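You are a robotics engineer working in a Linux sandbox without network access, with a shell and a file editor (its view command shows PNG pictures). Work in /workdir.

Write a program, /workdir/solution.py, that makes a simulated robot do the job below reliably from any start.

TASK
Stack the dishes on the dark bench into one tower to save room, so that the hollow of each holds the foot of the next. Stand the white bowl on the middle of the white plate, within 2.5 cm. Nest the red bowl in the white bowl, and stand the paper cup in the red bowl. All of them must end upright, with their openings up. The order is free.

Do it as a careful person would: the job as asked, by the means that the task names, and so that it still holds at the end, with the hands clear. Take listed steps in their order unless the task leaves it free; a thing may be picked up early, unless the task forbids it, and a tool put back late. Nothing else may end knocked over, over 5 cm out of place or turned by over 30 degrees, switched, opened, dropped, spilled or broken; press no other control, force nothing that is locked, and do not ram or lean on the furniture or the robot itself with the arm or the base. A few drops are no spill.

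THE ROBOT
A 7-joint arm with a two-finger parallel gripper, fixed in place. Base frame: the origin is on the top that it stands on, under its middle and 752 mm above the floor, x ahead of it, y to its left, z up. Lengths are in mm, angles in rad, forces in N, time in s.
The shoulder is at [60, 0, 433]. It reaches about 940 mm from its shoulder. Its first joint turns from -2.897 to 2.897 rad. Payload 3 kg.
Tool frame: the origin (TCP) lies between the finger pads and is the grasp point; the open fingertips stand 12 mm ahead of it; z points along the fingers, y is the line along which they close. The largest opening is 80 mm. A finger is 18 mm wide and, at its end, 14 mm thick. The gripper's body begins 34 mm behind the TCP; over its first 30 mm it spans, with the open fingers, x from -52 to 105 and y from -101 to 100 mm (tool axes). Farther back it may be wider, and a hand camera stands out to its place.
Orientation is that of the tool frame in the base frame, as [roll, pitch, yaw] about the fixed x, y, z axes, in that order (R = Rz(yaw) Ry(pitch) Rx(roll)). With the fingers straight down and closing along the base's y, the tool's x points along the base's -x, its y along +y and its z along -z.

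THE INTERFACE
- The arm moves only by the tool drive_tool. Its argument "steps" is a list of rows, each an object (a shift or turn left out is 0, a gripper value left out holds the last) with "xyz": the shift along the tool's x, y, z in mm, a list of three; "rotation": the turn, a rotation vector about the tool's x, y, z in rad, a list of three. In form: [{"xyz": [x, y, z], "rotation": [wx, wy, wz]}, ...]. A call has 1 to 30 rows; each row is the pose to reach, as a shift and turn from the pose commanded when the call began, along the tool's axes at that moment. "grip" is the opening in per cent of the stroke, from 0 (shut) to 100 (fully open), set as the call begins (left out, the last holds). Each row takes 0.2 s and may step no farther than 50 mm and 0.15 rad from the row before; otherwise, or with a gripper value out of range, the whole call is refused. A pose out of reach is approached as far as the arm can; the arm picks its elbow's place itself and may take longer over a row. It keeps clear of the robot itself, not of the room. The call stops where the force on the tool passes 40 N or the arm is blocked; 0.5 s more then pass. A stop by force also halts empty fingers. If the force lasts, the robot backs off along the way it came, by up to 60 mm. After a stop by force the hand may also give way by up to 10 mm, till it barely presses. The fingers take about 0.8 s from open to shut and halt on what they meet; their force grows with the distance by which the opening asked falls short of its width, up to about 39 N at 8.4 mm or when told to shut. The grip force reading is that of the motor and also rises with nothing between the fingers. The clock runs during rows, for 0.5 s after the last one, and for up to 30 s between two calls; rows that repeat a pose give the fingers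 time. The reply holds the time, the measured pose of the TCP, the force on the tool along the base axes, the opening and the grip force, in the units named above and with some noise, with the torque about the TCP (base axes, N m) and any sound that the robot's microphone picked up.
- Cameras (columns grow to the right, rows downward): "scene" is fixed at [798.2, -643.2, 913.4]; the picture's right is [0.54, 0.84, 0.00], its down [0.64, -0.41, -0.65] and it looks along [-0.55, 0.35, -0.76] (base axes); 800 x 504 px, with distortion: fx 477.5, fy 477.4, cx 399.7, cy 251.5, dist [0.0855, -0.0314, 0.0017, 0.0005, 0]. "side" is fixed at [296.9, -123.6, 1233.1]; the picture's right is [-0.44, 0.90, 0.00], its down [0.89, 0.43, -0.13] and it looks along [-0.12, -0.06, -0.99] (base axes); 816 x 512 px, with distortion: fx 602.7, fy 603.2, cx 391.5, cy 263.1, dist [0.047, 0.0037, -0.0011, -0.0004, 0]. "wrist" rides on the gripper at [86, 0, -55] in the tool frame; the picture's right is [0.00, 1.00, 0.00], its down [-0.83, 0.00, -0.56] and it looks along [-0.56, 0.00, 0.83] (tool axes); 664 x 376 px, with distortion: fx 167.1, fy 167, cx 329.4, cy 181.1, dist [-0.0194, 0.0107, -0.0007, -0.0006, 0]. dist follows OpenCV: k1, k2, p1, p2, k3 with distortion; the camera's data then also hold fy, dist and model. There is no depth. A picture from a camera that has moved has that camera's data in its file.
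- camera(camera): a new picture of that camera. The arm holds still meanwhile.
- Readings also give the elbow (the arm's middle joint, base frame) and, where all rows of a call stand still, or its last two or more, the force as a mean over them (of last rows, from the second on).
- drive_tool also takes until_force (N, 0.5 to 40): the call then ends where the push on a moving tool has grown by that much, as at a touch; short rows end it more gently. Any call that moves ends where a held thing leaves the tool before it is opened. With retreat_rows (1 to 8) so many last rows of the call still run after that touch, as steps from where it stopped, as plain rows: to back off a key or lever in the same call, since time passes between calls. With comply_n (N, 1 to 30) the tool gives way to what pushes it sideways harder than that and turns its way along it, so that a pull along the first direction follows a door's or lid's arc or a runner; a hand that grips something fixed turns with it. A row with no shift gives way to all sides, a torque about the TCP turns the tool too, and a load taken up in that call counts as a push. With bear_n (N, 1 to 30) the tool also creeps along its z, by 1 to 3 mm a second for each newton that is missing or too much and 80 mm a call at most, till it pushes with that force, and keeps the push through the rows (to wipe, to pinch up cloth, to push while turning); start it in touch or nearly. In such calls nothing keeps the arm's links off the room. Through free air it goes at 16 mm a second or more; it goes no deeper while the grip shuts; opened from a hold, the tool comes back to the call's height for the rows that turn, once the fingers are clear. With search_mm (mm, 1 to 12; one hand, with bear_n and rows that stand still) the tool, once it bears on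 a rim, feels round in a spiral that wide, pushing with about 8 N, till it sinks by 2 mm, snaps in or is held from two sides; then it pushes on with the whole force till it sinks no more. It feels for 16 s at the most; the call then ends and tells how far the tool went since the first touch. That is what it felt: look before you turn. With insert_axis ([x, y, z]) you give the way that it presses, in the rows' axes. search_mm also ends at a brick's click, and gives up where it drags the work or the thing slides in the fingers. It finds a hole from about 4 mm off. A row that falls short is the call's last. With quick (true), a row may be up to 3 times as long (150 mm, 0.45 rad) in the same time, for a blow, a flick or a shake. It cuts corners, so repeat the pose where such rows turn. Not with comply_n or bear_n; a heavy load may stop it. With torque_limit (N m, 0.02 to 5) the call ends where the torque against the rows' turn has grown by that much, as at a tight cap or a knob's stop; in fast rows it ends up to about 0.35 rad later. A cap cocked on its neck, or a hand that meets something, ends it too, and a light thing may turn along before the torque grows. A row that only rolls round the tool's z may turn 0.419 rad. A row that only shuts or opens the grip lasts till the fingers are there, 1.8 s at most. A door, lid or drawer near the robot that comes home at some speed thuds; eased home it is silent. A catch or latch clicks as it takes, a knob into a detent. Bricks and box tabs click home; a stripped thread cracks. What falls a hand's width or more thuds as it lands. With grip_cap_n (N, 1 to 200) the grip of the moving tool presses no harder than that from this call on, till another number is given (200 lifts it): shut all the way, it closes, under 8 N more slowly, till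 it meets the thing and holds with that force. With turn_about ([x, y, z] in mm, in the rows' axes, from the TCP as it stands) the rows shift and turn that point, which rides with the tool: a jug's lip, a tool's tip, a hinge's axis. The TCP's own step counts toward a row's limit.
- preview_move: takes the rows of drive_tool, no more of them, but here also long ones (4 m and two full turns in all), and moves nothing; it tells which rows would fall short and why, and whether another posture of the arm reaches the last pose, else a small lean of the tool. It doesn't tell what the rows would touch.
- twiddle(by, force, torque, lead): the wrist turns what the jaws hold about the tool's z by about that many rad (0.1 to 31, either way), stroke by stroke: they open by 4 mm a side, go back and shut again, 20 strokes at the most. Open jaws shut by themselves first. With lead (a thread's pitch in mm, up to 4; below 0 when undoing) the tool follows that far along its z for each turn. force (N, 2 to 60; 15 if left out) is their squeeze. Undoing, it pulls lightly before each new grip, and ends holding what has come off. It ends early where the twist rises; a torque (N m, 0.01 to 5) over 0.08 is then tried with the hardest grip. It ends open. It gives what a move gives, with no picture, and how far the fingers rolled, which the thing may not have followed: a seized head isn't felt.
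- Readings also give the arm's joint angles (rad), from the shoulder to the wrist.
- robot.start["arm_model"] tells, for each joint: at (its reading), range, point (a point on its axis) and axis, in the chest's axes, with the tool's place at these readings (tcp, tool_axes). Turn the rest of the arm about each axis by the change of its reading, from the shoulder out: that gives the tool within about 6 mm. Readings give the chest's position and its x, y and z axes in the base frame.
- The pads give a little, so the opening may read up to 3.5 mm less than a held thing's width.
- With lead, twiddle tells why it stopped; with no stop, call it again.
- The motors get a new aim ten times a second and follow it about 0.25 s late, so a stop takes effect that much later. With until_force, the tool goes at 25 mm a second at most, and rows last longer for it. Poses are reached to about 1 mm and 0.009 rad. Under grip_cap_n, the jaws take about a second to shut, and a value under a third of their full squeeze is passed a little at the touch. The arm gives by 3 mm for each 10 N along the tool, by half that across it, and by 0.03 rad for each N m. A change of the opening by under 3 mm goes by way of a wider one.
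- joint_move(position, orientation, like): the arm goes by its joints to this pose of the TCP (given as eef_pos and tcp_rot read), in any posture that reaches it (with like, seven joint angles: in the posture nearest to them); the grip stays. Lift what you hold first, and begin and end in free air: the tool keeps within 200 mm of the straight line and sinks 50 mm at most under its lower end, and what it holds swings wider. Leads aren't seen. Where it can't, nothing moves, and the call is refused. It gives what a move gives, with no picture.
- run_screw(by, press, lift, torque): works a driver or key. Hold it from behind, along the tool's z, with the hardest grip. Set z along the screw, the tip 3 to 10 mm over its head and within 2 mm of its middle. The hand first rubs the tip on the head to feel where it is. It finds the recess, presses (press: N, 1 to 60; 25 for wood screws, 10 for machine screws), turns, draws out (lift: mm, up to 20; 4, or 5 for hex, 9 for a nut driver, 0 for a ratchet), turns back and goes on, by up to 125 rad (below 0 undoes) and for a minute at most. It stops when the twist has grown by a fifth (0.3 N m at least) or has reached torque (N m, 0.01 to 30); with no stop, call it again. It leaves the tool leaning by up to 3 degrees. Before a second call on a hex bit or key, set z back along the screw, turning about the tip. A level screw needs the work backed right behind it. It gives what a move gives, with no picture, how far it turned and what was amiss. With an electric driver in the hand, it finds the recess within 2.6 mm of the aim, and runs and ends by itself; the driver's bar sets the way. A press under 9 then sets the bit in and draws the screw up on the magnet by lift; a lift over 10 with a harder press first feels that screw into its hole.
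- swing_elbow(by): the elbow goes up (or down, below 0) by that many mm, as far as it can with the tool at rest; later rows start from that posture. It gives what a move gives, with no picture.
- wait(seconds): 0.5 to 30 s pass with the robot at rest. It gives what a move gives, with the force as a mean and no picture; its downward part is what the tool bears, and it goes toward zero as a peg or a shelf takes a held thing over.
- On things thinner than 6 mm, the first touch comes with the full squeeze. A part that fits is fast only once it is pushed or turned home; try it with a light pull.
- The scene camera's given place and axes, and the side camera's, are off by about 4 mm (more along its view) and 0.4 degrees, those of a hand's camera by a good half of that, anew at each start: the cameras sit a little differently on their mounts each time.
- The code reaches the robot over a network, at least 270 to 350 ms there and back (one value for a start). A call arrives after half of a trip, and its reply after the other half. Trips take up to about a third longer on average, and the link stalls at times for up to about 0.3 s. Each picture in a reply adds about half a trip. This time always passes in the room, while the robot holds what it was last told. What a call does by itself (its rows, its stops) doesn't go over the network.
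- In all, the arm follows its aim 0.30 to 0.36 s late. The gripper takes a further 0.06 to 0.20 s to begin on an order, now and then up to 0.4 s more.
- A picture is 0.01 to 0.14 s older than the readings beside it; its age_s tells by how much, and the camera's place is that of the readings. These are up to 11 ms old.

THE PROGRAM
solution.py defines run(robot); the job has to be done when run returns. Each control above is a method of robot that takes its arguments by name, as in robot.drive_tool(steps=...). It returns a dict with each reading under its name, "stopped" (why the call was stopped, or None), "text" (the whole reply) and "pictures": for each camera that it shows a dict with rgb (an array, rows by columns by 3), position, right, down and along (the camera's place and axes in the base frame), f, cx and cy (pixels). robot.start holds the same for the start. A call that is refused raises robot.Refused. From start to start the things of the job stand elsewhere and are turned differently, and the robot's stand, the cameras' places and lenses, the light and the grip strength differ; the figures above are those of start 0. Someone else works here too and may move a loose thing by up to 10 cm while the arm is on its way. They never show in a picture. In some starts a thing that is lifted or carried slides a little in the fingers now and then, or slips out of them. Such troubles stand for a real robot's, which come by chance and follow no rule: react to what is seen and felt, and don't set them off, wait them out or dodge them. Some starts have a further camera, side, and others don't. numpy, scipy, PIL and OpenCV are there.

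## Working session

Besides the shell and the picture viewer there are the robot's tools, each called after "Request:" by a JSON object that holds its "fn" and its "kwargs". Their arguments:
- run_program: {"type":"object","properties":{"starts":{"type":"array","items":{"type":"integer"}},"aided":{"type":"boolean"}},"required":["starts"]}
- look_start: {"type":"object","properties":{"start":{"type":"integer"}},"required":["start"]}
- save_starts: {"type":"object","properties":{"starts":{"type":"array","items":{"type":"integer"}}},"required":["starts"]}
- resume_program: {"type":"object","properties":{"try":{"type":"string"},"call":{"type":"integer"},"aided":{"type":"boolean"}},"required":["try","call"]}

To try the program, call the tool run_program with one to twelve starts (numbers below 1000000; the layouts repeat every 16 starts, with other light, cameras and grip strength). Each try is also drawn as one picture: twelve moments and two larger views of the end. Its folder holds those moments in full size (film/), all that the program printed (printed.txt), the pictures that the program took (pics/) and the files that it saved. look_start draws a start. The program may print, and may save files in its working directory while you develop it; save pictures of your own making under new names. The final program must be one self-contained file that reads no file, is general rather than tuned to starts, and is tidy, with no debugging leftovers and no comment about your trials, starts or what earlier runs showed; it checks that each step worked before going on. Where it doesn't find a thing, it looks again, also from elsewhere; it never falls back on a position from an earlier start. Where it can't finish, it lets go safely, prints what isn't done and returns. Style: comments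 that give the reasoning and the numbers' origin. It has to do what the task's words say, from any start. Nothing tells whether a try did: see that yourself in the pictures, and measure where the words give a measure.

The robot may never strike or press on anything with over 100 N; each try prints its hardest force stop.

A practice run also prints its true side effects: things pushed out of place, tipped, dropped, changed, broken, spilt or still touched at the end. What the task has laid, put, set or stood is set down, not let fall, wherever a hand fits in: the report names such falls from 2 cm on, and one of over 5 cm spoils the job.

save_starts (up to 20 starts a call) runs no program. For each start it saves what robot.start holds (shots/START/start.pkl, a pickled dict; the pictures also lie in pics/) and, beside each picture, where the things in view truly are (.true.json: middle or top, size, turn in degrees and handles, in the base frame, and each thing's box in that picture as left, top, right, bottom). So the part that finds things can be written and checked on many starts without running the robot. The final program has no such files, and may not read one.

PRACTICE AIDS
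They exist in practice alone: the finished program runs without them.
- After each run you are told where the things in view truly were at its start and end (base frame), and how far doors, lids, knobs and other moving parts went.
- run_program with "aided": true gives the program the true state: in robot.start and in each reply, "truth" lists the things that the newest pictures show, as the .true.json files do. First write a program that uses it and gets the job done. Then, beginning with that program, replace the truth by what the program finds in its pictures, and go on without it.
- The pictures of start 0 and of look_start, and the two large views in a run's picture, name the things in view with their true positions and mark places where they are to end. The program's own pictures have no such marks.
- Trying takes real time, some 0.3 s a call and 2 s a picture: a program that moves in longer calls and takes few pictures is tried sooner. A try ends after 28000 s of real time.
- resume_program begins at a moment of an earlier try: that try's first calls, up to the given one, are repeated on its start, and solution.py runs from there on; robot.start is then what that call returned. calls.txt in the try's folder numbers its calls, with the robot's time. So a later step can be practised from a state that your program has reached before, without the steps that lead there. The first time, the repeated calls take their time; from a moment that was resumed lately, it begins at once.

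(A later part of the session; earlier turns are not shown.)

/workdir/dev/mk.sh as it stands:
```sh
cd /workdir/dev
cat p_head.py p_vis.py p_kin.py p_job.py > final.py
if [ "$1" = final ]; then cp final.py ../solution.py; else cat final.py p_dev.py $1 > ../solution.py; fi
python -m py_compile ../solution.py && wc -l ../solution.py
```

```bash
cd /workdir && cat dev/p_job.py
```

```text
# ---------------------------------------------------------------------------- planning

CRUISE = 210.0                        # at this height the empty hand passes 50 mm over the whole tower
SWINGS = np.arange(-1.8, 3.41, 0.2)   # the last joint's range, less a margin
# Corners of the gripper's body and of its camera, in the tool frame.
HAND = np.array([(x, y, z) for x in (-32, 32) for y in (-101, -50, 0, 50, 101) for z in (-34, -95)]
                + [(x, y, z) for x in (-52, 70, 105) for y in (-25, 25) for z in (-34, -80)], float)


@dataclass(frozen=True)
class Obstacle:
    """An upright box with rounded corners."""
    centre: np.ndarray
    radius: float
    top: float
    half_size: tuple = (0, 0)

    @classmethod
    def round(cls, dish):
        shape, sine = dish.shape, np.sin(dish.tilt)
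        return cls(dish.middle, shape.radius + sine * shape.height / 3, max(dish.rim[2], dish.foot[2]) + sine * shape.radius)

    def gap(self, points):
        """The level distance to points."""
        outside = np.maximum(abs(points[..., :2] - self.centre[:2]) - self.half_size, 0)
        return np.maximum(np.linalg.norm(outside, axis=-1) - self.radius, 0)

    def distance(self, points):
        return np.hypot(self.gap(points), np.maximum(points[..., 2] - self.top, 0))


# The robot's own stand, with the arm's column and the camera post on it, sized from the pictures.
STAND = Obstacle(np.array([-22.5, 40]), 0, 100, (172.5, 170))
FIXTURES = (STAND, Obstacle(COLUMN, 85, np.inf), Obstacle(np.array([-160, 165]), 40, np.inf))


def seat_height(name, under):
    """The height of a dish's foot on another: on its floor or, bowl in bowl, on its wall."""
    return under.foot[2] + (5.0 if under.name == PLATE else 8.0 if name == CUP else 25.0)


def pinch_poses(dish, side, pitch, swings, under=None):
    """Tool poses that pinch a dish's rim; the side tells which finger is the inner one.

    The fingers lean like the wall, may be pitched along it, and go as deep as their pads still
    lie flat on it. In a nest they go less deep: their tips, 15 mm on, must clear the lower rim.
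    """
    shape = dish.shape
    depth, lean = (20.0, 0.13) if dish.name == CUP else (18.0, 0.3)
    square = righting(dish.axis).T @ downward(bearing(dish.foot) + swings)
    out = -side * square[..., 1]
    if under:
        depth = np.clip((dish.rim + shape.radius * out - under.rim)[..., 2:] - 15, 8, depth)
    places = dish.rim - depth * dish.axis + (shape.radius_at(shape.height - depth) - 0.7) * out
    return places, square @ turn([-side * lean, 0, 0]) @ turn([0, pitch, 0])


def lookout_pose(angle):
    """A roomy pose at a bearing; at 450 mm the hand is over the tallest thing about, the pot."""
    return COLUMN + [380 * np.cos(angle), 380 * np.sin(angle), 450], downward(angle)


def awkwardness(kinematics, places, axes, obstacles):
    """0 for tool poses that, also when raised, the arm reaches freely with 40 mm round the hand."""
    cost = 0
    for lifted in (places, places * [1, 1, 0] + CRUISE * UP):
        hand = lifted[:, None] + HAND @ np.swapaxes(axes, 1, 2)
        room = np.min([hand[..., 2], *(obstacle.distance(hand) for obstacle in (*FIXTURES, *obstacles))], axis=(0, 2))
        cost = cost + kinematics.solve(lifted, axes)[1] + 10 * np.maximum(1 - room / 40, 0) ** 2
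    return cost


# ---------------------------------------------------------------------------- keeping track

SURE = 0.75      # a match that nothing else in the room comes up to
LIKELY = 0.5     # enough for a dish close to the wrist camera, near where it is expected
FAINT = 0.35     # enough where it was stood: white on white, much of an outline doesn't show
UPRIGHT = 0.14   # 8 degrees; the tilt of a half-hidden dish is only measured to about 6
LYING = 1.44     # the tilt of the cup on its side; a bowl rights itself from over 0.5


class Setback(Exception):
    """A step that didn't work out. The hand is made safe and the job is taken up again."""


class Bench:
    """What is known about the dishes."""

    def __init__(self):
        self.dishes = {}          # where each dish was last seen
        self.lost = set(TOWER)    # those that have to be searched for
        self.tower = [PLATE]      # those that were seen to stand right, from the bottom up

    def others(self, *names):
        return [dish for name, dish in self.dishes.items() if name not in names and name not in self.lost]

    def obstacles(self, *names):
        return [Obstacle.round(dish) for dish in self.others(*names)]

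    def under(self, dish):
        """The dish that this one rests on, if its foot (25 mm round its middle) is over one."""
        lower = [other for other in self.others(dish.name)
                 if (other.name == PLATE or other.foot[2] < dish.foot[2] - 2)
                 and apart(other.foot, dish.foot) < other.shape.radius + 25]
        return max(lower, key=lambda other: other.foot[2], default=None)

    def seat(self, name):
        """The dish as it should stand on the one before it."""
        under = self.dishes[TOWER[TOWER.index(name) - 1]]
        return Dish(name, np.append(under.foot[:2], seat_height(name, under)))

    def seated(self, dish):
        """Half of the task's 25 mm is allowed for the white bowl; the rest is for measuring.

        A hollow centres what stands in it, so the top dish also vouches for those that it covers.
        """
        centred = apart(dish.foot, self.dishes[PLATE].foot) < {WHITE: 12.5, RED: 17, CUP: 21}[dish.name]
        return centred and np.linalg.norm(dish.foot - self.seat(dish.name).foot) < 18 and dish.tilt < UPRIGHT

    def record(self, dish):
        if dish.name == PLATE and PLATE in self.dishes:   # the tower goes with its plate
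            for name in self.tower[1:]:
                self.dishes[name] = self.dishes[name].moved(dish.foot - self.dishes[PLATE].foot)
        self.dishes[dish.name] = dish
        self.lost.discard(dish.name)

    def refine(self, view, guess):
        """Fit a guess. On another dish it is taken as standing upright, unless it plainly leans."""
        name, others, under = guess.name, self.others(guess.name), self.under(guess)
        dish = fit(view, guess, others, free=name != PLATE)
        if not -15 < dish.foot[2] < 90:   # under the bench, or higher than the other dishes could hold it
            dish = replace(guess, match=0.0)
        if not under:
            return dish
        upright = fit(view, Dish(name, np.append(guess.foot[:2], seat_height(name, under))), others, free=False)
        return dish if dish.match > upright.match + (0.1 if dish.tilt > UPRIGHT else 0.3) else upright

    def measure(self, view, name):
        """A dish in the wrist camera: at its last place, or moved by 10 cm, or fallen near it."""
        last = self.dishes[name]
        dish = self.refine(view, last)
        if dish.match < (LIKELY if name in self.tower[1:] else SURE):
            moved = guesses(view, name, level_grid(last.foot, 130, 5), last.axis, 4.0)
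            dish = best_of([dish, *(self.refine(view, guess) for guess in moved)])
        if dish.match < (FAINT if name in self.tower else SURE) and name != PLATE:
            leans = np.linspace(0, LYING, 7)[:7 if name == CUP else 3]
            fallen = guesses(view, name, *fallen_poses(view, last, 150, leans), 5.0)
            dish = best_of([dish, *(self.refine(view, guess) for guess in fallen)])
        return dish

    def find(self, view, name):
        dish = self.measure(view, name)
        stayed = name in self.tower[1:] and apart(dish.foot, self.dishes[name].foot) < 10
        if dish.match < (FAINT if stayed else LIKELY):
            self.lost.add(name)
            raise Setback(f"the {name} isn't where it was")
        self.record(dish)
        return dish

    def check_tower(self, view):
        """Measure the plate and the top dish, and strike that off if it doesn't stand right."""
        self.find(view, PLATE)
        top = self.tower[-1]
        try:
            if top != PLATE and not self.seated(self.find(view, top)):
                raise Setback(f"the {top} doesn't stand right")
        except Setback:
            self.tower.pop()
            raise

    def search(self, views, name):
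        """The best match on the whole bench, as far as the arm reaches."""
        feet = level_grid(COLUMN, 1020, 8)
        feet = feet[(STAND.gap(feet) > 0) & (abs(bearing(feet)) < 2.2)]
        best = None
        for view in sorted(views, key=lambda view: view.on_hand != (name in self.dishes)):
            if view.on_hand and name in self.dishes:
                best = best_of([best, self.measure(view, name)])
            if not best or best.match < 0.85:
                found = [fit(view, guess, self.others(name), False, 9.0) for guess in guesses(view, name, feet, UP, 6.0)]
                best = best_of([best, *found])
            if name == CUP and name in self.dishes and (not best or best.match < 0.85):   # it may have rolled
                rolled = guesses(view, name, *fallen_poses(view, self.dishes[name], 450, [LYING]), 5.0)
                best = best_of([best, *(self.refine(view, guess) for guess in rolled)])
        return best


# ---------------------------------------------------------------------------- the job

OPEN, AJAR = 60, 30   # per cent; ajar, the inner finger is free and the outer one not far out
HEADROOM = 28.0       # under a dish over its goal: it may have sagged by 25 mm in the fingers
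LOOKOUTS = (-1.0, 0.0, 1.0)   # bearings from which the arm hides different things
ROUNDS = 24           # three moves would do; the rest is for setbacks


class Job:
    def __init__(self, robot):
        self.arm, self.bench = Arm(robot), Bench()
        self.held = None      # the dish in the fingers, in the tool frame
        self.stood = set()    # the dishes that the hand has set down on the tower
        self.vacated = []     # places on the bench from which a dish was lifted
        self.tried = []       # (name, side, pitch, swing) of the approaches so far

    # -- looking

    def survey(self):
        """Search for the lost dishes, from new places while one is missing; are all found?"""
        bench, best = self.bench, {}
        lookouts = sorted(LOOKOUTS, key=lambda lookout: abs(lookout - bearing(self.arm.place)))
        for lookout in (None, *lookouts):
            if not bench.lost:
                break
            if lookout is not None:
                self.travel(*lookout_pose(lookout))
            views = [self.arm.view(camera) for camera in self.arm.cameras]
            for name in sorted(bench.lost, key=TOWER.index):
                best[name] = best_of([best.get(name), bench.search(views, name)])
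                if best[name] and best[name].match >= SURE:
                    bench.record(best[name])
        for name in sorted(bench.lost, key=TOWER.index):
            if best[name] and best[name].match >= LIKELY:   # it gets a close look before it is touched
                bench.record(best[name])
        return not bench.lost

    def inspect(self, name):
        """Measure a dish from close by."""
        bench, view = self.bench, self.arm.view("wrist")
        if apart(bench.dishes[name].foot, bench.dishes[PLATE].foot) < 150:
            plate = bench.measure(view, PLATE)   # first, lest its rim be taken for the dish's own
            if plate.match >= LIKELY:
                bench.record(plate)
        dish = bench.find(view, name)
        if dish.tilt < 0.055 and abs(dish.foot[2]) < 12 and not bench.under(dish):
            # It stands on the bench, at height 0: the height measured is the camera's error.
            self.arm.eye_error += dish.foot[2] * UP
            dish = dish.moved(-dish.foot[2] * UP)
            bench.record(dish)
        return dish

    # -- the dish in the fingers

    def hold(self, dish):
        self.held = replace(dish, foot=(dish.foot - self.arm.place) @ self.arm.axes, axis=dish.axis @ self.arm.axes)
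        self.bench.dishes[dish.name] = dish

    def in_hand(self):
        """The held dish in the base frame, provided that the fingers still have it."""
        dish = replace(self.held, foot=self.arm.place + self.arm.axes @ self.held.foot, axis=self.arm.axes @ self.held.axis)
        self.bench.dishes[dish.name] = dish
        if self.arm.opening < 0.8:   # the thinnest wall, the cup's, keeps them over 2 mm apart
            self.held = None
            self.bench.dishes[dish.name] = Dish(dish.name, dish.foot * [1, 1, 0])
            self.bench.lost.add(dish.name)
            raise Setback(f"the {dish.name} slipped out of the fingers")
        return dish

    def measure_held(self, view):
        """A dish may slide along the fingers and pivot between the pads."""
        dish, tool, place = self.in_hand(), self.arm.axes, self.arm.place
        angles = np.linspace(-0.54, 0.54, 19)
        slide, roll, pitch = (a.ravel() for a in np.meshgrid(np.arange(-6, 19, 3), angles, angles))
        spins = turn(np.outer(roll, tool[:, 0]) + np.outer(pitch, tool[:, 1]))
        feet = place + spins @ (dish.foot - place) + np.outer(slide, tool[:, 2])
        found = fit(view, dish, [], True)
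        slid = best_of(fit(view, guess, [], True, 4.5) for guess in guesses(view, dish.name, feet, spins @ dish.axis, 3.0))
        # A rim seen at a slant looks much the same when tilted the other way, so a slide must be plain.
        if slid and slid.match > found.match + 0.08:
            found = slid
        if found.match < LIKELY:
            raise Setback(f"the {dish.name} can't be made out in the fingers")
        self.hold(found)

    # -- moves

    def expect_free(self):
        if self.arm.stopped:
            raise Setback(f"a move ended early ({self.arm.stopped})")

    def travel(self, place, axes):
        """Move the empty hand, 350 mm wide of the robot's column: up early and down late."""
        start = self.arm.place
        path = route(start, place, 350)
        ramps = np.minimum(start[2] + apart(path, start), place[2] + apart(path, place))
        tools = self.arm.turning(path, axes)
        cruise = CRUISE - min(0, (tools[:, 2] @ HAND.T).min())   # a hand that leans far hangs lower
        path[:, 2] = np.clip(ramps, cruise, max(cruise, start[2], place[2]))
        self.arm.sweep(path, tools, place, 42, grip=OPEN)
        self.expect_free()
        if abs(self.arm.joints[2]) > 0.4:   # the elbow has drifted aside, where it would limit the next moves
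            self.arm.repose(place, axes)

    def choose_pinch(self, dish, goal):
        """The side, pitch and swing that leave most room at both ends, with little turning."""
        kinematics, obstacles = self.arm.kinematics, self.bench.obstacles(dish.name)
        choices = []
        # A pitch of 0.3 moves the wrist by 60 mm, which helps very near the column and far out.
        for side, pitch in product((1, -1), (0.0, 0.3, -0.3)):
            places, axes = pinch_poses(dish.steadied(), side, pitch, SWINGS, self.bench.under(dish))
            cost = awkwardness(kinematics, places, axes, obstacles) + 5 * abs(pitch)
            cost -= 0.05 * places[:, 2]   # a leaning dish has most room under its high side
            onward = awkwardness(kinematics, *pinch_poses(goal, side, pitch, SWINGS), obstacles)
            cost += (onward + 0.3 * abs(SWINGS[:, None] - SWINGS)).min(1)
            cost += 0.1 * abs(SWINGS - swing_and_lean(self.arm.place, self.arm.axes)[0])
            for swing in (swing for *which, _, swing in self.tried if which == [dish.name, side]):
                cost += 0.5 * np.exp(-((SWINGS - swing) / 0.6) ** 2)   # a new try gets a new view
            choices.append((cost.min(), side, pitch, SWINGS[cost.argmin()]))
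        return min(choices)[1:]

    def approach(self, name, goal):
        """Bring the open fingers over a dish's rim; returns the tool pose of the pinch."""
        def pose(dish):
            return pinch_poses(dish.steadied(), *choice, self.bench.under(dish))

        for _ in range(4):
            expected = self.bench.dishes[name]
            choice = self.choose_pinch(expected, goal)
            self.tried.append((name, *choice))
            place, axes = pose(expected)
            self.travel(place - 110 * axes[:, 2], axes)
            # From 110 mm the camera sees wherever the dish may have been moved to. The last
            # look is from 50 mm, with the fingertips still 18 mm over the rim.
            dish = self.inspect(name)
            if np.linalg.norm(dish.rim - expected.rim) > 30 or abs(dish.tilt - expected.tilt) > UPRIGHT:
                continue
            place, axes = pose(dish)
            self.arm.line(place - 50 * axes[:, 2], axes)
            self.expect_free()
            if np.linalg.norm(self.inspect(name).rim - dish.rim) < 10:
                return pose(self.bench.dishes[name])
        raise Setback(f"the {name} doesn't keep still")

    def pinch(self, name, place, axes):
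        self.stood.discard(name)
        self.arm.line(place, axes, step=10, until_force=5)
        if np.linalg.norm(self.arm.place - place) > 8:
            raise Setback(f"a finger met something at the {name}")
        self.arm.grip(0)
        if not 0.8 < self.arm.opening < 16:   # a bowl's curved wall keeps the pads 12 mm apart
            self.arm.grip(OPEN)
            raise Setback(f"the fingers missed the wall of the {name}")
        dish = self.bench.dishes[name].steadied()
        if not self.bench.under(dish):
            self.vacated.append(dish.foot * [1, 1, 0])
        self.hold(dish)

    def carry(self, goal):
        """Bring the held dish upright over its goal, and no higher than need be: it might slip."""
        dish, arm = self.in_hand(), self.arm
        obstacles = self.bench.obstacles(dish.name)
        level = righting(dish.steadied().axis) @ arm.axes
        swing = swing_and_lean(dish.foot, arm.axes)[0]
        axes = turn(np.outer(SWINGS - swing_and_lean(goal.foot, level)[0], UP)) @ level
        cost = awkwardness(arm.kinematics, goal.foot - axes @ self.held.foot, axes, obstacles)
        path = route(dish.foot, goal.foot, 280)
        tools = arm.turning(path, axes[np.argmin(cost + 0.3 * abs(SWINGS - swing))])
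        wall = (dish.surface(np.linspace(0, dish.shape.height, 4))[0].reshape(-1, 3) - arm.place) @ arm.axes
        load = np.vstack([wall, HAND]) @ np.swapaxes(tools, 1, 2)
        places = (path - tools @ self.held.foot) * [1, 1, 0]
        heights = (45 - load[..., 2]).max(1)   # flat tools may lie about on the bench
        # On the way a bowl gets more room: when the grip gives it droops, and would drag what it met.
        headroom = np.minimum(HEADROOM + apart(path, goal.foot), 33 if dish.name == CUP else 52)
        lift = headroom[:, None] - load[..., 2]
        # A dish may have been seen only from afar, so it gets a wider berth than the stand.
        for obstacle, berth in [(STAND, 15), *((obstacle, 40) for obstacle in obstacles)]:
            near = obstacle.gap(places[:, None] + load) < berth
            heights = np.maximum(heights, ((obstacle.top + lift) * near).max(1))
        places[:, 2] = (heights - apart(places[:, None], places)).max(1)   # on 45 degree ramps
        arm.sweep(places, tools, places[-1], 35)
        self.in_hand()
        self.expect_free()

    def lower(self, goal):
        """Line the held dish up with its goal and let it down till it touches; is it there?"""
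        dish, arm = self.in_hand(), self.arm
        axes = righting(dish.steadied().axis) @ arm.axes
        place = goal.foot - axes @ self.held.foot
        arm.line(place + (dish.foot[2] - goal.foot[2]) * UP, axes)
        # A stop takes 0.3 s, so the last stretch goes at 10 mm/s. 2 N is just over the noise.
        arm.line(place + 18 * UP, axes, step=5, until_force=3)
        if not arm.stopped:
            arm.line(place - 15 * UP, axes, step=2, until_force=2)
        # The outer finger meets the white rim when the red bowl has about 10 mm to go.
        return self.in_hand().foot[2] < goal.foot[2] + 16

    def release(self):
        self.held = None
        self.arm.grip(AJAR)
        self.withdraw()

    def withdraw(self):
        """Draw the fingers off a rim the way that they point, then rise."""
        self.arm.line(self.arm.place - 45 * self.arm.axes[:, 2], step=15)
        self.arm.line(self.arm.place + 50 * UP, grip=OPEN)

    # -- steps

    def stack(self, name):
        bench = self.bench
        place, axes = self.approach(name, bench.seat(name))
        if name in self.stood and bench.seated(bench.dishes[name]):   # seen from nearer, it is right after all
            bench.tower.append(name)
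            return self.withdraw()
        self.pinch(name, place, axes)
        for _ in range(4):
            self.carry(bench.seat(name))
            view = self.arm.view("wrist")
            self.measure_held(view)
            bench.check_tower(view)
            if apart(self.in_hand().foot, bench.seat(name).foot) < 35 and self.lower(bench.seat(name)):
                self.release()
                self.stood.add(name)
                bench.record(bench.seat(name))
                bench.tower.append(name)
                return bench.check_tower(self.arm.view("wrist"))
        raise Setback(f"the {name} doesn't go down into its place")

    def free_place(self, name):
        """The dish standing on the roomiest of the places that the bench is known to have."""
        obstacles = (STAND, *self.bench.obstacles(name))
        return Dish(name, max(self.vacated, key=lambda spot: min(obstacle.gap(spot) for obstacle in obstacles)))

    def let_go(self):
        """Leave nothing in the fingers: a held dish is stood on a free place of the bench."""
        if self.held:
            goal = self.free_place(self.held.name)
            with suppress(Setback, self.arm.robot.Refused):
                self.carry(goal)
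                with suppress(Setback):
                    self.measure_held(self.arm.view("wrist"))
                if self.held and self.lower(goal):
                    return self.release()
        if self.held:   # wherever the hand got to, the dish is let go only where it is borne
            self.arm.line(self.arm.place - (self.bench.dishes[self.held.name].foot[2] + 15) * UP, step=2, until_force=2)
            self.bench.lost.add(self.held.name)
        if self.arm.opening < 16:
            self.release()
        elif self.arm.place[2] < CRUISE - 50:
            self.withdraw()
        if self.arm.cramped:   # straight moves don't get the arm off a joint's limit
            self.arm.repose(*lookout_pose(bearing(self.arm.place)))

    def advance(self):
        """Stack the next dish, after clearing away what lies out of turn on it or on the tower."""
        bench = self.bench
        name = TOWER[len(bench.tower)]
        in_the_way = [dish for dish in bench.others(name, *bench.tower) if bench.under(dish)]
        if not in_the_way or not self.vacated:
            return self.stack(name)
        top = max(in_the_way, key=lambda dish: dish.foot[2]).name
        self.pinch(top, *self.approach(top, self.free_place(top)))
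        self.let_go()

    def build(self):
        """Returns whether the tower was seen complete with the hand clear of it."""
        for _ in range(ROUNDS):
            try:
                if not self.survey():
                    print("Nowhere to be seen:", ", ".join(sorted(self.bench.lost)))
                    return False
                if len(self.bench.tower) == len(TOWER):
                    self.arm.line(self.arm.place + 50 * UP)
                    self.bench.check_tower(self.arm.view("wrist"))
                    return True
                self.advance()
            except (Setback, self.arm.robot.Refused) as setback:
                print(f"Setback: {setback}.")
                self.let_go()
        return False


def run(robot):
    job = Job(robot)
    if job.build():
        print("Done: plate, white bowl, red bowl and paper cup stand in one tower.")
    else:
        print("Not done: not stacked or not confirmed:", ", ".join(TOWER[min(len(job.bench.tower), 3):]))
```

```bash
cd /workdir && sh dev/mk.sh && cat dev/p_dev.py && cat dev/summ.py && cat dev/x_drop.py && cat dev/x_318.py
```

```text
1117 ../solution.py


# ======================= dev logging (not part of the final program)
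import pickle as _pk, builtins as _b
_L=open('log.txt','w'); _PICS=[]; _T={}
_TN={'white bowl':'basting bowl','red bowl':'dip bowl','paper cup':'paper cup','plate':'serving plate'}
def _log(*a): _b.print(*a,file=_L,flush=True)
def print(*a): _log('PRINT',*a); _b.print(*a)
def _d(d):
    if d is None: return 'None'
    t=_T.get(_TN[d.name]); e='' if t is None else ' err %s tt %s'%((d.middle-t['centre']).round(1).tolist(),t['tilt'])
    return '%s foot %s tilt %.1f m %.2f%s'%(d.name,d.foot.round(1).tolist(),np.degrees(d.tilt),d.match,e)
import sys as _s
_note=Arm.note
def note(self,r):
    _note(self,r); self.n=getattr(self,'n',-1)+1
    f=_s._getframe(1); st=[]
    while f and len(st)<6 and f.f_code.co_name not in('build','run'): st.append(f.f_code.co_name); f=f.f_back
    _log(self.n,'.'.join(x for x in st[::-1] if x not in('follow','line','sweep','stack')),r['clock'],r['eef_pos'],'F',r.get('mean force',r['wrist_force']),'T',r['wrist_torque'],'w',r['width'],r['grasp_force'],np.round(self.joints,2).tolist(),(r['stopped'] or '')[:70],[x for x in r['text'].split('\n') if 'sound' in x or 'hear' in x or 'short' in x] or '')
Arm.note=note
class _R:
    def __init__(s,r):
        s.r=r; s.Refused=r.Refused; s.start=dict(r.start); s.drive_tool=r.drive_tool; s.joint_move=r.joint_move; s.wait=r.wait
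        for o in r.start.get('truth') or []: _T[o['name']]=o
    def camera(s,camera):
        r=s.r.camera(camera=camera); a=s.job.arm; a.n+=1
        for o in r.get('truth') or []: _T[o['name']]=o
        _PICS.append(dict(n=a.n,tag='%d %s'%(a.n,_s._getframe(2).f_code.co_name),cam=camera,pic=r['pictures'][camera],truth=dict(_T),p=a.place,R=a.axes,q=a.joints,width=a.opening,dishes={k:(d.foot,d.axis) for k,d in s.job.bench.dishes.items()},tower=list(s.job.bench.tower),lost=set(s.job.bench.lost),held=s.job.held and (s.job.held.name,s.job.held.foot,s.job.held.axis)))
        _log(a.n,'PIC',camera); return r
_rec=Bench.record
def record(self,d): _log('   SEE',_d(d)); _rec(self,d)
Bench.record=record
_hold=Job.hold
def hold(self,d): _log('   HOLD',_d(d), '' if self.held is None else 'shift %s'%((d.foot-self.arm.place)@self.arm.axes-self.held.foot).round(1)); _hold(self,d)
Job.hold=hold
_low=Job.lower
def lower(self,g): r=_low(self,g); _log('   TOUCH dz %.1f'%(self.bench.dishes[g.name].foot[2]-g.foot[2]),r); return r
Job.lower=lower
_best=best_of
def best_of(ds):
    ds=list(ds); r=_best(ds); _log('   best',_d(r),[round(float(d.match),2) for d in ds if d]); return r
_run=run; _init=Job.__init__
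def init(self,r): r.job=self; _init(self,r)
Job.__init__=init
def run(robot):
    try: _run(_R(robot))
    finally: _pk.dump(_PICS,open('log.pkl','wb'))
import sys,re,glob
for d in sorted(sum([glob.glob(a) for a in sys.argv[1:]],[])):
    out=[]
    for l in open(d+'/log.txt'):
        if 'out of reach' in l or 'blocked' in l: out.append('<<'+l.split()[1]+' '+l[l.find('out of reach')+46:][:70].strip()+'>>')
        if l.startswith('PRINT'): out.append('!'+l[6:70].strip()) if 'Done' not in l else 0
        elif 'TOUCH' in l: out.append('dz'+l.split()[2])
        elif 'HOLD' in l and 'shift' in l:
            m=re.search(r'tilt (\S+) m (\S+).*shift \[(.*)\]',l); sh=[float(x) for x in m[3].split()]
            out.append('h%s'%m[2]+(' SLID %s t%s'%(sh,m[1]) if max(map(abs,sh))>6 else ''))
        elif 'SEE' in l:
            m=re.search(r'SEE (.*) foot.*tilt (\S+) m (\S+)(?: err \[(.*)\] tt (\S+))?',l)
            e=[abs(float(x)) for x in m[4].split(',')] if m[4] else [0]
            if m[3]=='0.00': continue
            if float(m[3])<0.55 or max(e)>14 or float(m[2])>5: out.append('[%s m%s t%s e%.0f]'%(m[1],m[3],m[2],max(e)))
        elif re.match(r'\d+ \S*(pinch.grip|carry)',l): out.append(('| w' if 'grip' in l else '')+re.search(r' w (\S+)',l)[1])
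    print(d.split('/')[-1],' '.join(out))

_carry=Job.carry; _DROPPED=set()
def carry(self,goal):
    a=self.arm; name=goal.name
    if name in _DROPPED: return _carry(self,goal)
    _DROPPED.add(name)
    rng=np.random.default_rng(int(abs(a.robot.start['eef_pos'][0]*10))+TOWER.index(name)); short=rng.choice([0,12,25,45,70,100])
    fol=a.follow
    def follow(P,A,**o):
        del a.follow
        d=apart(P,P[-1]); k=int(np.argmax(d<=short)); P=P.copy()
        if k and short: f=(short-d[k])/(d[k-1]-d[k]); P[k]=P[k]+f*(P[k-1]-P[k])
        fol(P[:k+1],A[:k+1]); print('DROP',name,short); a.grip(40); a.grip(0)
    a.follow=follow
    return _carry(self,goal)
Job.carry=carry

def run(robot):
    j=Job(_R(robot)); a=j.arm
    for k,f in {'plate': [538.6, 285.2, 0.0], 'white bowl': [398.9, 50.8, 0], 'red bowl': [685.0, 599.1, 0.0], 'paper cup': [750.7, 112.5, 0.0]}.items(): j.bench.record(Dish(k,np.array(f,float)))
    j.hold(j.bench.dishes[WHITE])
    def T(tag):
        r=robot.camera(camera='scene'); _b.print(tag,a.place,a.opening,{o['name'][:5]:(o['centre'],o['tilt']) for o in r['truth'] if o['name'] in('serving plate','basting bowl')})
    fol=a.follow
    def follow(P,A,**o):
        _b.print((P+A@j.held.foot).round().tolist())
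        for s in (slice(0,4),slice(4,5),slice(5,6),slice(6,7),slice(7,12)): fol(P[s],A[s],**o); T(s.stop)
    a.follow=follow
    j.carry(j.bench.seat(WHITE)); T('end')
```

Request:
{"fn": "run_program", "kwargs": {"starts": [336,337,338,339,340,341,342,343,344,345,346,347], "aided": true}}

```text
start 336: the program ran to its end; ended at 110 s after 52 calls; force stops 0; side effects: none; picture: runs/027_start336/film.png
truly, at the start (base frame, mm): basting bowl middle [277.0, 105.0, 34.0], turned 10.0 degrees; serving plate middle [101.0, -313.0, 13.0], turned -40.0 degrees; dip bowl middle [296.0, -630.0, 34.0], turned -141.0 degrees; paper cup middle [97.0, -630.0, 56.0], turned -72.0 degrees
truly, at the end (base frame, mm): basting bowl middle [105.0, -311.0, 39.0], turned -95.0 degrees; serving plate middle [101.0, -313.0, 13.0], turned -40.0 degrees; dip bowl middle [105.0, -310.0, 64.0], turned -153.0 degrees; paper cup middle [108.0, -307.0, 94.0], turned -80.0 degrees
truly, parts that move: yellow lighter trigger slides from 0 (shut) to 9 (open) mm: -0 at the start, -0 to -0 on the way, -0 at the end
Done: plate, white bowl, red bowl and paper cup stand in one tower.

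start 337: the program ran to its end; ended at 112 s after 55 calls; force stops 0; side effects: none; picture: runs/027_start337/film.png
truly, at the start (base frame, mm): basting bowl middle [180.0, 360.0, 34.0], turned -53.0 degrees; serving plate middle [440.0, 34.0, 13.0], turned 139.0 degrees; dip bowl middle [569.0, -201.0, 34.0], turned -63.0 degrees; paper cup middle [335.0, -145.0, 56.0], turned -140.0 degrees
truly, at the end (base frame, mm): basting bowl middle [441.0, 33.0, 39.0], turned -113.0 degrees; serving plate middle [440.0, 34.0, 13.0], turned 139.0 degrees; dip bowl middle [439.0, 31.0, 64.0], turned -46.0 degrees; paper cup middle [440.0, 29.0, 94.0], turned -111.0 degrees
truly, parts that move: yellow lighter trigger slides from 0 (shut) to 9 (open) mm: -0 at the start, -0 to -0 on the way, -0 at the end
Done: plate, white bowl, red bowl and paper cup stand in one tower.

start 338: the program ran to its end; ended at 110 s after 55 calls; force stops 0; side effects: none; picture: runs/027_start338/film.png
truly, at the start (base frame, mm): basting bowl middle [306.0, 157.0, 34.0], turned 9.0 degrees; serving plate middle [399.0, 448.0, 13.0], turned 122.0 degrees; dip bowl middle [649.0, 662.0, 34.0], turned -60.0 degrees; paper cup middle [705.0, 378.0, 56.0], turned 162.0 degrees
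truly, at the end (base frame, mm): basting bowl middle [401.0, 448.0, 39.0], turned 31.0 degrees; serving plate middle [399.0, 448.0, 13.0], turned 122.0 degrees; dip bowl middle [402.0, 449.0, 64.0], turned -37.0 degrees; paper cup middle [403.0, 447.0, 94.0], turned -176.0 degrees
truly, parts that move: yellow lighter trigger slides from 0 (shut) to 9 (open) mm: -0 at the start, -0 to -0 on the way, -0 at the end
Done: plate, white bowl, red bowl and paper cup stand in one tower.

start 339: the program ran to its end; ended at 119 s after 58 calls; force stops 0; side effects: none; picture: runs/027_start339/film.png
truly, at the start (base frame, mm): basting bowl middle [371.0, 280.0, 34.0], turned 30.0 degrees; serving plate middle [325.0, -198.0, 13.0], turned -169.0 degrees; dip bowl middle [391.0, -463.0, 34.0], turned -27.0 degrees; paper cup middle [37.0, -354.0, 56.0], turned -129.0 degrees
truly, at the end (base frame, mm): basting bowl middle [325.0, -200.0, 39.0], turned -51.0 degrees; serving plate middle [325.0, -198.0, 13.0], turned -169.0 degrees; dip bowl middle [323.0, -201.0, 64.0], turned -4.0 degrees; paper cup middle [322.0, -203.0, 94.0], turned -88.0 degrees
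truly, parts that move: yellow lighter trigger slides from 0 (shut) to 9 (open) mm: -0 at the start, -0 to -0 on the way, -0 at the end
Done: plate, white bowl, red bowl and paper cup stand in one tower.

start 340: the program ran to its end; ended at 115 s after 56 calls; force stops 0; side effects: none; picture: runs/027_start340/film.png
truly, at the start (base frame, mm): basting bowl middle [59.0, 511.0, 34.0], turned -94.0 degrees; serving plate middle [336.0, 194.0, 13.0], turned -1.0 degrees; dip bowl middle [625.0, -49.0, 34.0], turned -161.0 degrees; paper cup middle [390.0, -177.0, 56.0], turned 31.0 degrees
truly, at the end (base frame, mm): basting bowl middle [337.0, 196.0, 39.0], turned -158.0 degrees; serving plate middle [336.0, 194.0, 13.0], turned -1.0 degrees; dip bowl middle [334.0, 196.0, 64.0], turned -120.0 degrees; paper cup middle [334.0, 197.0, 94.0], turned 91.0 degrees
truly, parts that move: yellow lighter trigger slides from 0 (shut) to 9 (open) mm: -0 at the start, -0 to -0 on the way, -0 at the end
Done: plate, white bowl, red bowl and paper cup stand in one tower.

start 341: the program ran to its end; ended at 112 s after 52 calls; force stops 0; side effects: none; picture: runs/027_start341/film.png
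truly, at the start (base frame, mm): basting bowl middle [57.0, 363.0, 34.0], turned 118.0 degrees; serving plate middle [318.0, 78.0, 13.0], turned -24.0 degrees; dip bowl middle [434.0, -307.0, 34.0], turned -42.0 degrees; paper cup middle [168.0, -306.0, 56.0], turned -20.0 degrees
truly, at the end (base frame, mm): basting bowl middle [319.0, 76.0, 39.0], turned 39.0 degrees; serving plate middle [318.0, 78.0, 13.0], turned -24.0 degrees; dip bowl middle [320.0, 75.0, 64.0], turned 16.0 degrees; paper cup middle [318.0, 78.0, 94.0], turned 70.0 degrees
truly, parts that move: yellow lighter trigger slides from 0 (shut) to 9 (open) mm: -0 at the start, -0 to -0 on the way, -0 at the end
Done: plate, white bowl, red bowl and paper cup stand in one tower.

start 342: the program ran to its end; ended at 138 s after 65 calls; force stops 0; side effects: none; picture: runs/027_start342/film.png
truly, at the start (base frame, mm): basting bowl middle [641.0, 341.0, 34.0], turned -25.0 degrees; serving plate middle [511.0, 106.0, 13.0], turned 63.0 degrees; dip bowl middle [208.0, -249.0, 34.0], turned -148.0 degrees; paper cup middle [293.0, 304.0, 56.0], turned -8.0 degrees
truly, at the end (base frame, mm): basting bowl middle [512.0, 104.0, 39.0], turned -40.0 degrees; serving plate middle [511.0, 106.0, 13.0], turned 63.0 degrees; dip bowl middle [509.0, 104.0, 64.0], turned -72.0 degrees; paper cup middle [508.0, 104.0, 94.0], turned -34.0 degrees
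Setback: the paper cup slipped out of the fingers.
Done: plate, white bowl, red bowl and paper cup stand in one tower.

start 343: the program ran to its end; ended at 97 s after 50 calls; force stops 0; side effects: none; picture: runs/027_start343/film.png
truly, at the start (base frame, mm): basting bowl middle [189.0, -242.0, 34.0], turned -165.0 degrees; serving plate middle [530.0, -343.0, 13.0], turned -46.0 degrees; dip bowl middle [724.0, -571.0, 34.0], turned 1.0 degrees; paper cup middle [236.0, -592.0, 56.0], turned -79.0 degrees
truly, at the end (base frame, mm): basting bowl middle [530.0, -342.0, 39.0], turned -136.0 degrees; serving plate middle [530.0, -343.0, 13.0], turned -46.0 degrees; dip bowl middle [531.0, -343.0, 64.0], turned -8.0 degrees; paper cup middle [529.0, -344.0, 94.0], turned -44.0 degrees
truly, parts that move: yellow lighter trigger slides from 0 (shut) to 9 (open) mm: -0 at the start, -0 to -0 on the way, -0 at the end
Done: plate, white bowl, red bowl and paper cup stand in one tower.

start 344: the program ran to its end; ended at 101 s after 50 calls; force stops 0; side effects: none; picture: runs/027_start344/film.png
truly, at the start (base frame, mm): basting bowl middle [333.0, 105.0, 34.0], turned 130.0 degrees; serving plate middle [624.0, 100.0, 13.0], turned -1.0 degrees; dip bowl middle [927.0, 166.0, 34.0], turned -110.0 degrees; paper cup middle [846.0, -110.0, 56.0], turned -43.0 degrees
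truly, at the end (base frame, mm): basting bowl middle [625.0, 100.0, 39.0], turned 117.0 degrees; serving plate middle [624.0, 100.0, 13.0], turned -1.0 degrees; dip bowl middle [625.0, 101.0, 64.0], turned -103.0 degrees; paper cup middle [625.0, 100.0, 94.0], turned -23.0 degrees
Done: plate, white bowl, red bowl and paper cup stand in one tower.

start 345: the program ran to its end; ended at 137 s after 66 calls; force stops 0; side effects: serving dish was pushed out of place; picture: runs/027_start345/film.png
truly, at the start (base frame, mm): basting bowl middle [383.0, 176.0, 34.0], turned -140.0 degrees; serving plate middle [351.0, -87.0, 13.0], turned -87.0 degrees; dip bowl middle [332.0, -449.0, 34.0], turned -92.0 degrees; paper cup middle [83.0, -417.0, 56.0], turned 156.0 degrees
truly, at the end (base frame, mm): basting bowl middle [311.0, -249.0, 39.0], turned 165.0 degrees; serving plate middle [310.0, -247.0, 13.0], turned -70.0 degrees; dip bowl middle [307.0, -249.0, 64.0], turned -78.0 degrees; paper cup middle [306.0, -250.0, 94.0], turned -163.0 degrees
truly, parts that move: yellow lighter trigger slides from 0 (shut) to 9 (open) mm: -0 at the start, -0 to -0 on the way, -0 at the end
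Setback: the plate isn't where it was.
Done: plate, white bowl, red bowl and paper cup stand in one tower.

start 346: the program ran to its end; ended at 106 s after 52 calls; force stops 0; side effects: none; picture: runs/027_start346/film.png
truly, at the start (base frame, mm): basting bowl middle [283.0, 317.0, 34.0], turned -141.0 degrees; serving plate middle [266.0, -31.0, 13.0], turned -101.0 degrees; dip bowl middle [391.0, -302.0, 34.0], turned 73.0 degrees; paper cup middle [121.0, -272.0, 56.0], turned 26.0 degrees
truly, at the end (base frame, mm): basting bowl middle [267.0, -29.0, 39.0], turned 155.0 degrees; serving plate middle [266.0, -31.0, 13.0], turned -101.0 degrees; dip bowl middle [265.0, -28.0, 64.0], turned 105.0 degrees; paper cup middle [264.0, -27.0, 94.0], turned 98.0 degrees
Done: plate, white bowl, red bowl and paper cup stand in one tower.

start 347: the program ran to its end; ended at 114 s after 55 calls; force stops 0; side effects: none; picture: runs/027_start347/film.png
truly, at the start (base frame, mm): basting bowl middle [876.0, 212.0, 34.0], turned 54.0 degrees; serving plate middle [432.0, 222.0, 13.0], turned 87.0 degrees; dip bowl middle [372.0, -40.0, 34.0], turned 15.0 degrees; paper cup middle [293.0, 462.0, 56.0], turned 176.0 degrees
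truly, at the end (base frame, mm): basting bowl middle [433.0, 223.0, 39.0], turned 115.0 degrees; serving plate middle [432.0, 222.0, 13.0], turned 87.0 degrees; dip bowl middle [431.0, 220.0, 64.0], turned 53.0 degrees; paper cup middle [430.0, 221.0, 94.0], turned 142.0 degrees
truly, parts that move: yellow lighter trigger slides from 0 (shut) to 9 (open) mm: -0 at the start, -0 to -0 on the way, -0 at the end
Done: plate, white bowl, red bowl and paper cup stand in one tower.
```

```bash
cd /workdir && cut -c1-230 runs/027_start345/log.txt | head -70
```

```text
0 init.__init__.__init__ 0.0 [452.7, 16.7, 345.6] F [0.2, 0.6, 0.4] T [-0.01, 0.03, 0.0] w 79.9 0.1 [0.01, -0.35, 0.04, 2.68, 0.02, 0.81, 0.03]  
1 PIC scene
2 PIC side
3 PIC wrist
   best plate foot [354.4, -86.6, 0.0] tilt 0.0 m 0.99 err [3.4, 0.4, 0.0] tt 0 [0.98, 0.99, 0.0, 0.99, 0.45]
   best plate foot [354.4, -86.6, 0.0] tilt 0.0 m 0.99 err [3.4, 0.4, 0.0] tt 0 [0.99]
   SEE plate foot [354.4, -86.6, 0.0] tilt 0.0 m 0.99 err [3.4, 0.4, 0.0] tt 0
   best white bowl foot [387.0, 179.3, 0.0] tilt 0.0 m 0.89 err [4.0, 3.3, 0.0] tt 0 [0.88, 0.28, 0.88, 0.89, 0.88]
   best white bowl foot [387.0, 179.3, 0.0] tilt 0.0 m 0.89 err [4.0, 3.3, 0.0] tt 0 [0.89]
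   SEE white bowl foot [387.0, 179.3, 0.0] tilt 0.0 m 0.89 err [4.0, 3.3, 0.0] tt 0
   best red bowl foot [334.0, -448.9, 0.0] tilt 0.0 m 0.95 err [2.0, 0.1, 0.0] tt 0 [0.95, 0.09, 0.08, 0.05, 0.95]
   best red bowl foot [334.0, -448.9, 0.0] tilt 0.0 m 0.95 err [2.0, 0.1, 0.0] tt 0 [0.95]
   SEE red bowl foot [334.0, -448.9, 0.0] tilt 0.0 m 0.95 err [2.0, 0.1, 0.0] tt 0
   best paper cup foot [85.0, -415.8, 0.0] tilt 0.0 m 0.88 err [2.0, 1.2, 0.0] tt 0 [0.88, 0.06, 0.26, 0.88, 0.07]
   best paper cup foot [85.0, -415.8, 0.0] tilt 0.0 m 0.88 err [2.0, 1.2, 0.0] tt 0 [0.88]
   SEE paper cup foot [85.0, -415.8, 0.0] tilt 0.0 m 0.88 err [2.0, 1.2, 0.0] tt 0
4 advance.approach.travel 12.4 [436.2, 269.0, 155.5] F [0.0, -0.6, 0.5] T [-0.01, 0.0, 0.02] w 48.0 0.0 [0.26, 0.43, 0.37, 2.3, -0.42, 0.76, 1.47]  
5 PIC wrist
   SEE white bowl foot [381.2, 176.5, 7.0] tilt 0.7 m 0.89 err [-2.0, 0.9, 7.0] tt 0
   SEE white bowl foot [381.2, 176.5, 0.0] tilt 0.7 m 0.89 err [-2.0, 0.9, -0.0] tt 0
6 advance.approach 14.6 [420.6, 251.7, 97.5] F [0.3, 0.5, 0.3] T [0.0, 0.0, 0.01] w 48.0 0.0 [0.3, 0.55, 0.29, 2.33, -0.52, 0.62, 1.55]  
7 PIC wrist
   SEE white bowl foot [380.9, 176.2, -1.4] tilt 0.4 m 0.86 err [-2.2, 0.4, -1.4] tt 0
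   SEE white bowl foot [380.9, 176.2, 0.0] tilt 0.4 m 0.86 err [-2.2, 0.4, -0.0] tt 0
8 advance.pinch 18.3 [414.3, 237.8, 49.9] F [-0.2, -0.1, 0.6] T [-0.01, 0.02, 0.02] w 48.0 0.0 [0.33, 0.66, 0.22, 2.31, -0.6, 0.53, 1.58]  
9 advance.pinch.grip 20.6 [414.3, 237.6, 49.9] F [0.64, -0.67, 0.15] T [-0.03, 0.03, 0.07] w 11.6 24.3 [0.33, 0.66, 0.22, 2.31, -0.59, 0.53, 1.58]  
   HOLD white bowl foot [380.7, 176.6, -0.0] tilt 0.0 m 0.86 err [-2.3, 0.6, -0.0] tt 0 
10 advance.carry 24.3 [418.2, -68.4, 103.4] F [1.1, 1.6, -1.3] T [0.09, -0.07, -0.04] w 5.1 24.3 [-0.2, 0.39, 0.02, 2.59, -0.29, 0.44, 1.39]  
11 PIC wrist
   best white bowl foot [374.9, -43.8, 23.5] tilt 36.2 m 0.80 err [5.1, 5.6, 5.9] tt 24 [0.71, 0.8, 0.4, 0.68, 0.78]
   HOLD white bowl foot [374.9, -43.8, 23.5] tilt 36.2 m 0.80 err [5.1, 5.6, 5.9] tt 24 shift [33.4 41.2 18.7]
   best plate foot [274.4, -172.3, 0.0] tilt 0.0 m 0.27 err [-35.6, 74.7, 0.0] tt 0 [0.04, 0.19, 0.25, 0.26, 0.27, 0.19]
PRINT Setback: the plate isn't where it was.
12 let_go.carry 28.1 [432.6, 35.2, 133.9] F [0.0, 0.3, 0.0] T [-0.05, -0.02, 0.03] w 0.0 19.2 [0.03, 0.36, 0.13, 2.48, -0.47, 0.77, 1.59] stopped in row 8: the held thing left the tool; the commanded pose is  
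13 let_go.release.grip 29.8 [432.1, 31.8, 134.3] F [-0.23, -0.03, -0.1] T [0.0, 0.01, 0.01] w 24.0 0.0 [0.03, 0.36, 0.13, 2.49, -0.47, 0.76, 1.59]  
14 let_go.release.withdraw 31.4 [447.4, 46.9, 173.9] F [0.7, 0.4, -0.3] T [0.0, 0.03, -0.01] w 24.0 0.0 [0.04, 0.28, 0.16, 2.45, -0.39, 0.87, 1.54]  
15 let_go.release.withdraw 32.8 [447.1, 46.4, 224.3] F [-0.7, 0.2, 0.6] T [0.0, 0.02, 0.0] w 47.9 0.1 [0.03, 0.14, 0.18, 2.47, -0.33, 0.98, 1.48]  
16 PIC scene
17 PIC side
18 PIC wrist
   best plate foot [382.4, -101.7, 0.0] tilt 0.0 m 0.32 err [72.4, 145.3, 0.0] tt 0 [0.1, 0.29, 0.32, 0.28, 0.22, 0.18]
   best plate foot [382.4, -101.7, 0.0] tilt 0.0 m 0.32 err [72.4, 145.3, 0.0] tt 0 [0.32]
   best plate foot [308.7, -244.3, 0.0] tilt 0.0 m 0.82 err [-1.3, 2.7, 0.0] tt 0 [0.32, 0.82, 0.82, 0.81, 0.5, 0.82]
   best plate foot [312.8, -246.8, 0.0] tilt 0.0 m 0.99 err [2.8, 0.2, 0.0] tt 0 [0.82, 0.98, 0.55, 0.99, 0.67, 0.61]
   best plate foot [312.8, -246.8, 0.0] tilt 0.0 m 0.99 err [2.8, 0.2, 0.0] tt 0 [0.99]
   SEE plate foot [312.8, -246.8, 0.0] tilt 0.0 m 0.99 err [2.8, 0.2, 0.0] tt 0
   best white bowl foot [370.7, -42.2, 1.6] tilt 0.3 m 0.89 err [-1.3, 3.0, 1.6] tt 0 [0.11, 0.89, 0.89, 0.89, 0.89, 0.89]
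   best white bowl foot [370.7, -42.2, 1.6] tilt 0.3 m 0.89 err [-1.3, 3.0, 1.6] tt 0 [0.89]
   best white bowl foot [370.7, -42.2, 1.6] tilt 0.3 m 0.89 err [-1.3, 3.0, 1.6] tt 0 [0.89]
   SEE white bowl foot [370.7, -42.2, 1.6] tilt 0.3 m 0.89 err [-1.3, 3.0, 1.6] tt 0
19 advance.approach.travel 41.6 [465.9, -78.4, 156.4] F [0.0, -0.1, 0.6] T [0.02, -0.03, 0.0] w 47.9 0.1 [-0.18, 0.31, -0.02, 2.46, 0.08, 0.67, 1.66]  
20 PIC wrist
   SEE white bowl foot [371.3, -43.5, 0.1] tilt 1.2 m 0.89 err [-0.0, 1.2, 0.1] tt 0
   SEE white bowl foot [371.3, -43.5, 0.0] tilt 1.2 m 0.89 err [-0.0, 1.2, -0.0] tt 0
21 advance.approach 43.9 [451.0, -73.4, 98.2] F [-0.7, 0.6, 0.1] T [-0.02, 0.03, 0.02] w 47.9 0.0 [-0.18, 0.46, -0.01, 2.47, 0.11, 0.51, 1.65]  
22 PIC wrist
   SEE white bowl foot [372.1, -43.6, -0.2] tilt 0.8 m 0.88 err [0.5, 1.1, -0.2] tt 0
   SEE white bowl foot [372.1, -43.6, 0.0] tilt 0.8 m 0.88 err [0.5, 1.1, -0.0] tt 0
23 advance.pinch 47.5 [438.5, -69.1, 49.6] F [0.8, 0.1, 0.3] T [0.01, 0.0, -0.01] w 47.9 0.0 [-0.22, 0.6, 0.03, 2.46, 0.1, 0.39, 1.65]  
24 advance.pinch.grip 49.4 [438.1, -69.1, 49.7] F [-0.89, 0.37, 0.78] T [0.03, 0.08, 0.0] w 11.2 23.8 [-0.22, 0.6, 0.03, 2.46, 0.1, 0.39, 1.65]  
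   HOLD white bowl foot [372.9, -44.1, -0.0] tilt 0.0 m 0.88 err [0.9, 0.9, -0.0] tt 0 
25 advance.carry 52.7 [376.8, -273.6, 103.8] F [1.1, 0.2, -3.4] T [-0.12, -0.2, -0.01] w 9.9 24.0 [-0.5, 0.48, -0.17, 2.42, 0.02, 0.54, 1.3]  
26 PIC wrist
   best white bowl foot [313.0, -243.8, 51.2] tilt 3.4 m 0.80 err [-0.0, 0.5, 1.1] tt 4 [0.8, 0.7, 0.59, 0.57, 0.49]
   HOLD white bowl foot [312.9, -243.7, 51.2] tilt 3.3 m 0.80 err [-0.2, 0.6, 1.1] tt 4 shift [ 2.3 -0.5  2.6]
   SEE plate foot [309.8, -247.5, 0.0] tilt 0.0 m 0.85 err [-0.2, -0.5, 0.0] tt 0
27 advance.lower.lower 54.9 [376.4, -275.4, 102.9] F [0.3, -0.2, -3.6] T [-0.12, -0.21, 0.01] w 9.9 24.0 [-0.44, 0.48, -0.22, 2.42, -0.04, 0.54, 1.37]  
28 advance.lower.lower 57.1 [373.6, -275.0, 74.6] F [0.1, 0.1, -2.9] T [-0.12, -0.21, 0.02] w 9.9 24.4 [-0.46, 0.56, -0.2, 2.4, -0.02, 0.48, 1.36]  
29 advance.lower.lower 60.3 [374.7, -275.1, 57.6] F [0.4, -0.5, -3.4] T [-0.07, -0.22, 0.0] w 9.9 23.9 [-0.46, 0.62, -0.19, 2.37, -0.01, 0.45, 1.36] stopped in row 11: the force on the tool changed by as much as was ask 
   TOUCH dz 0.8 True
```

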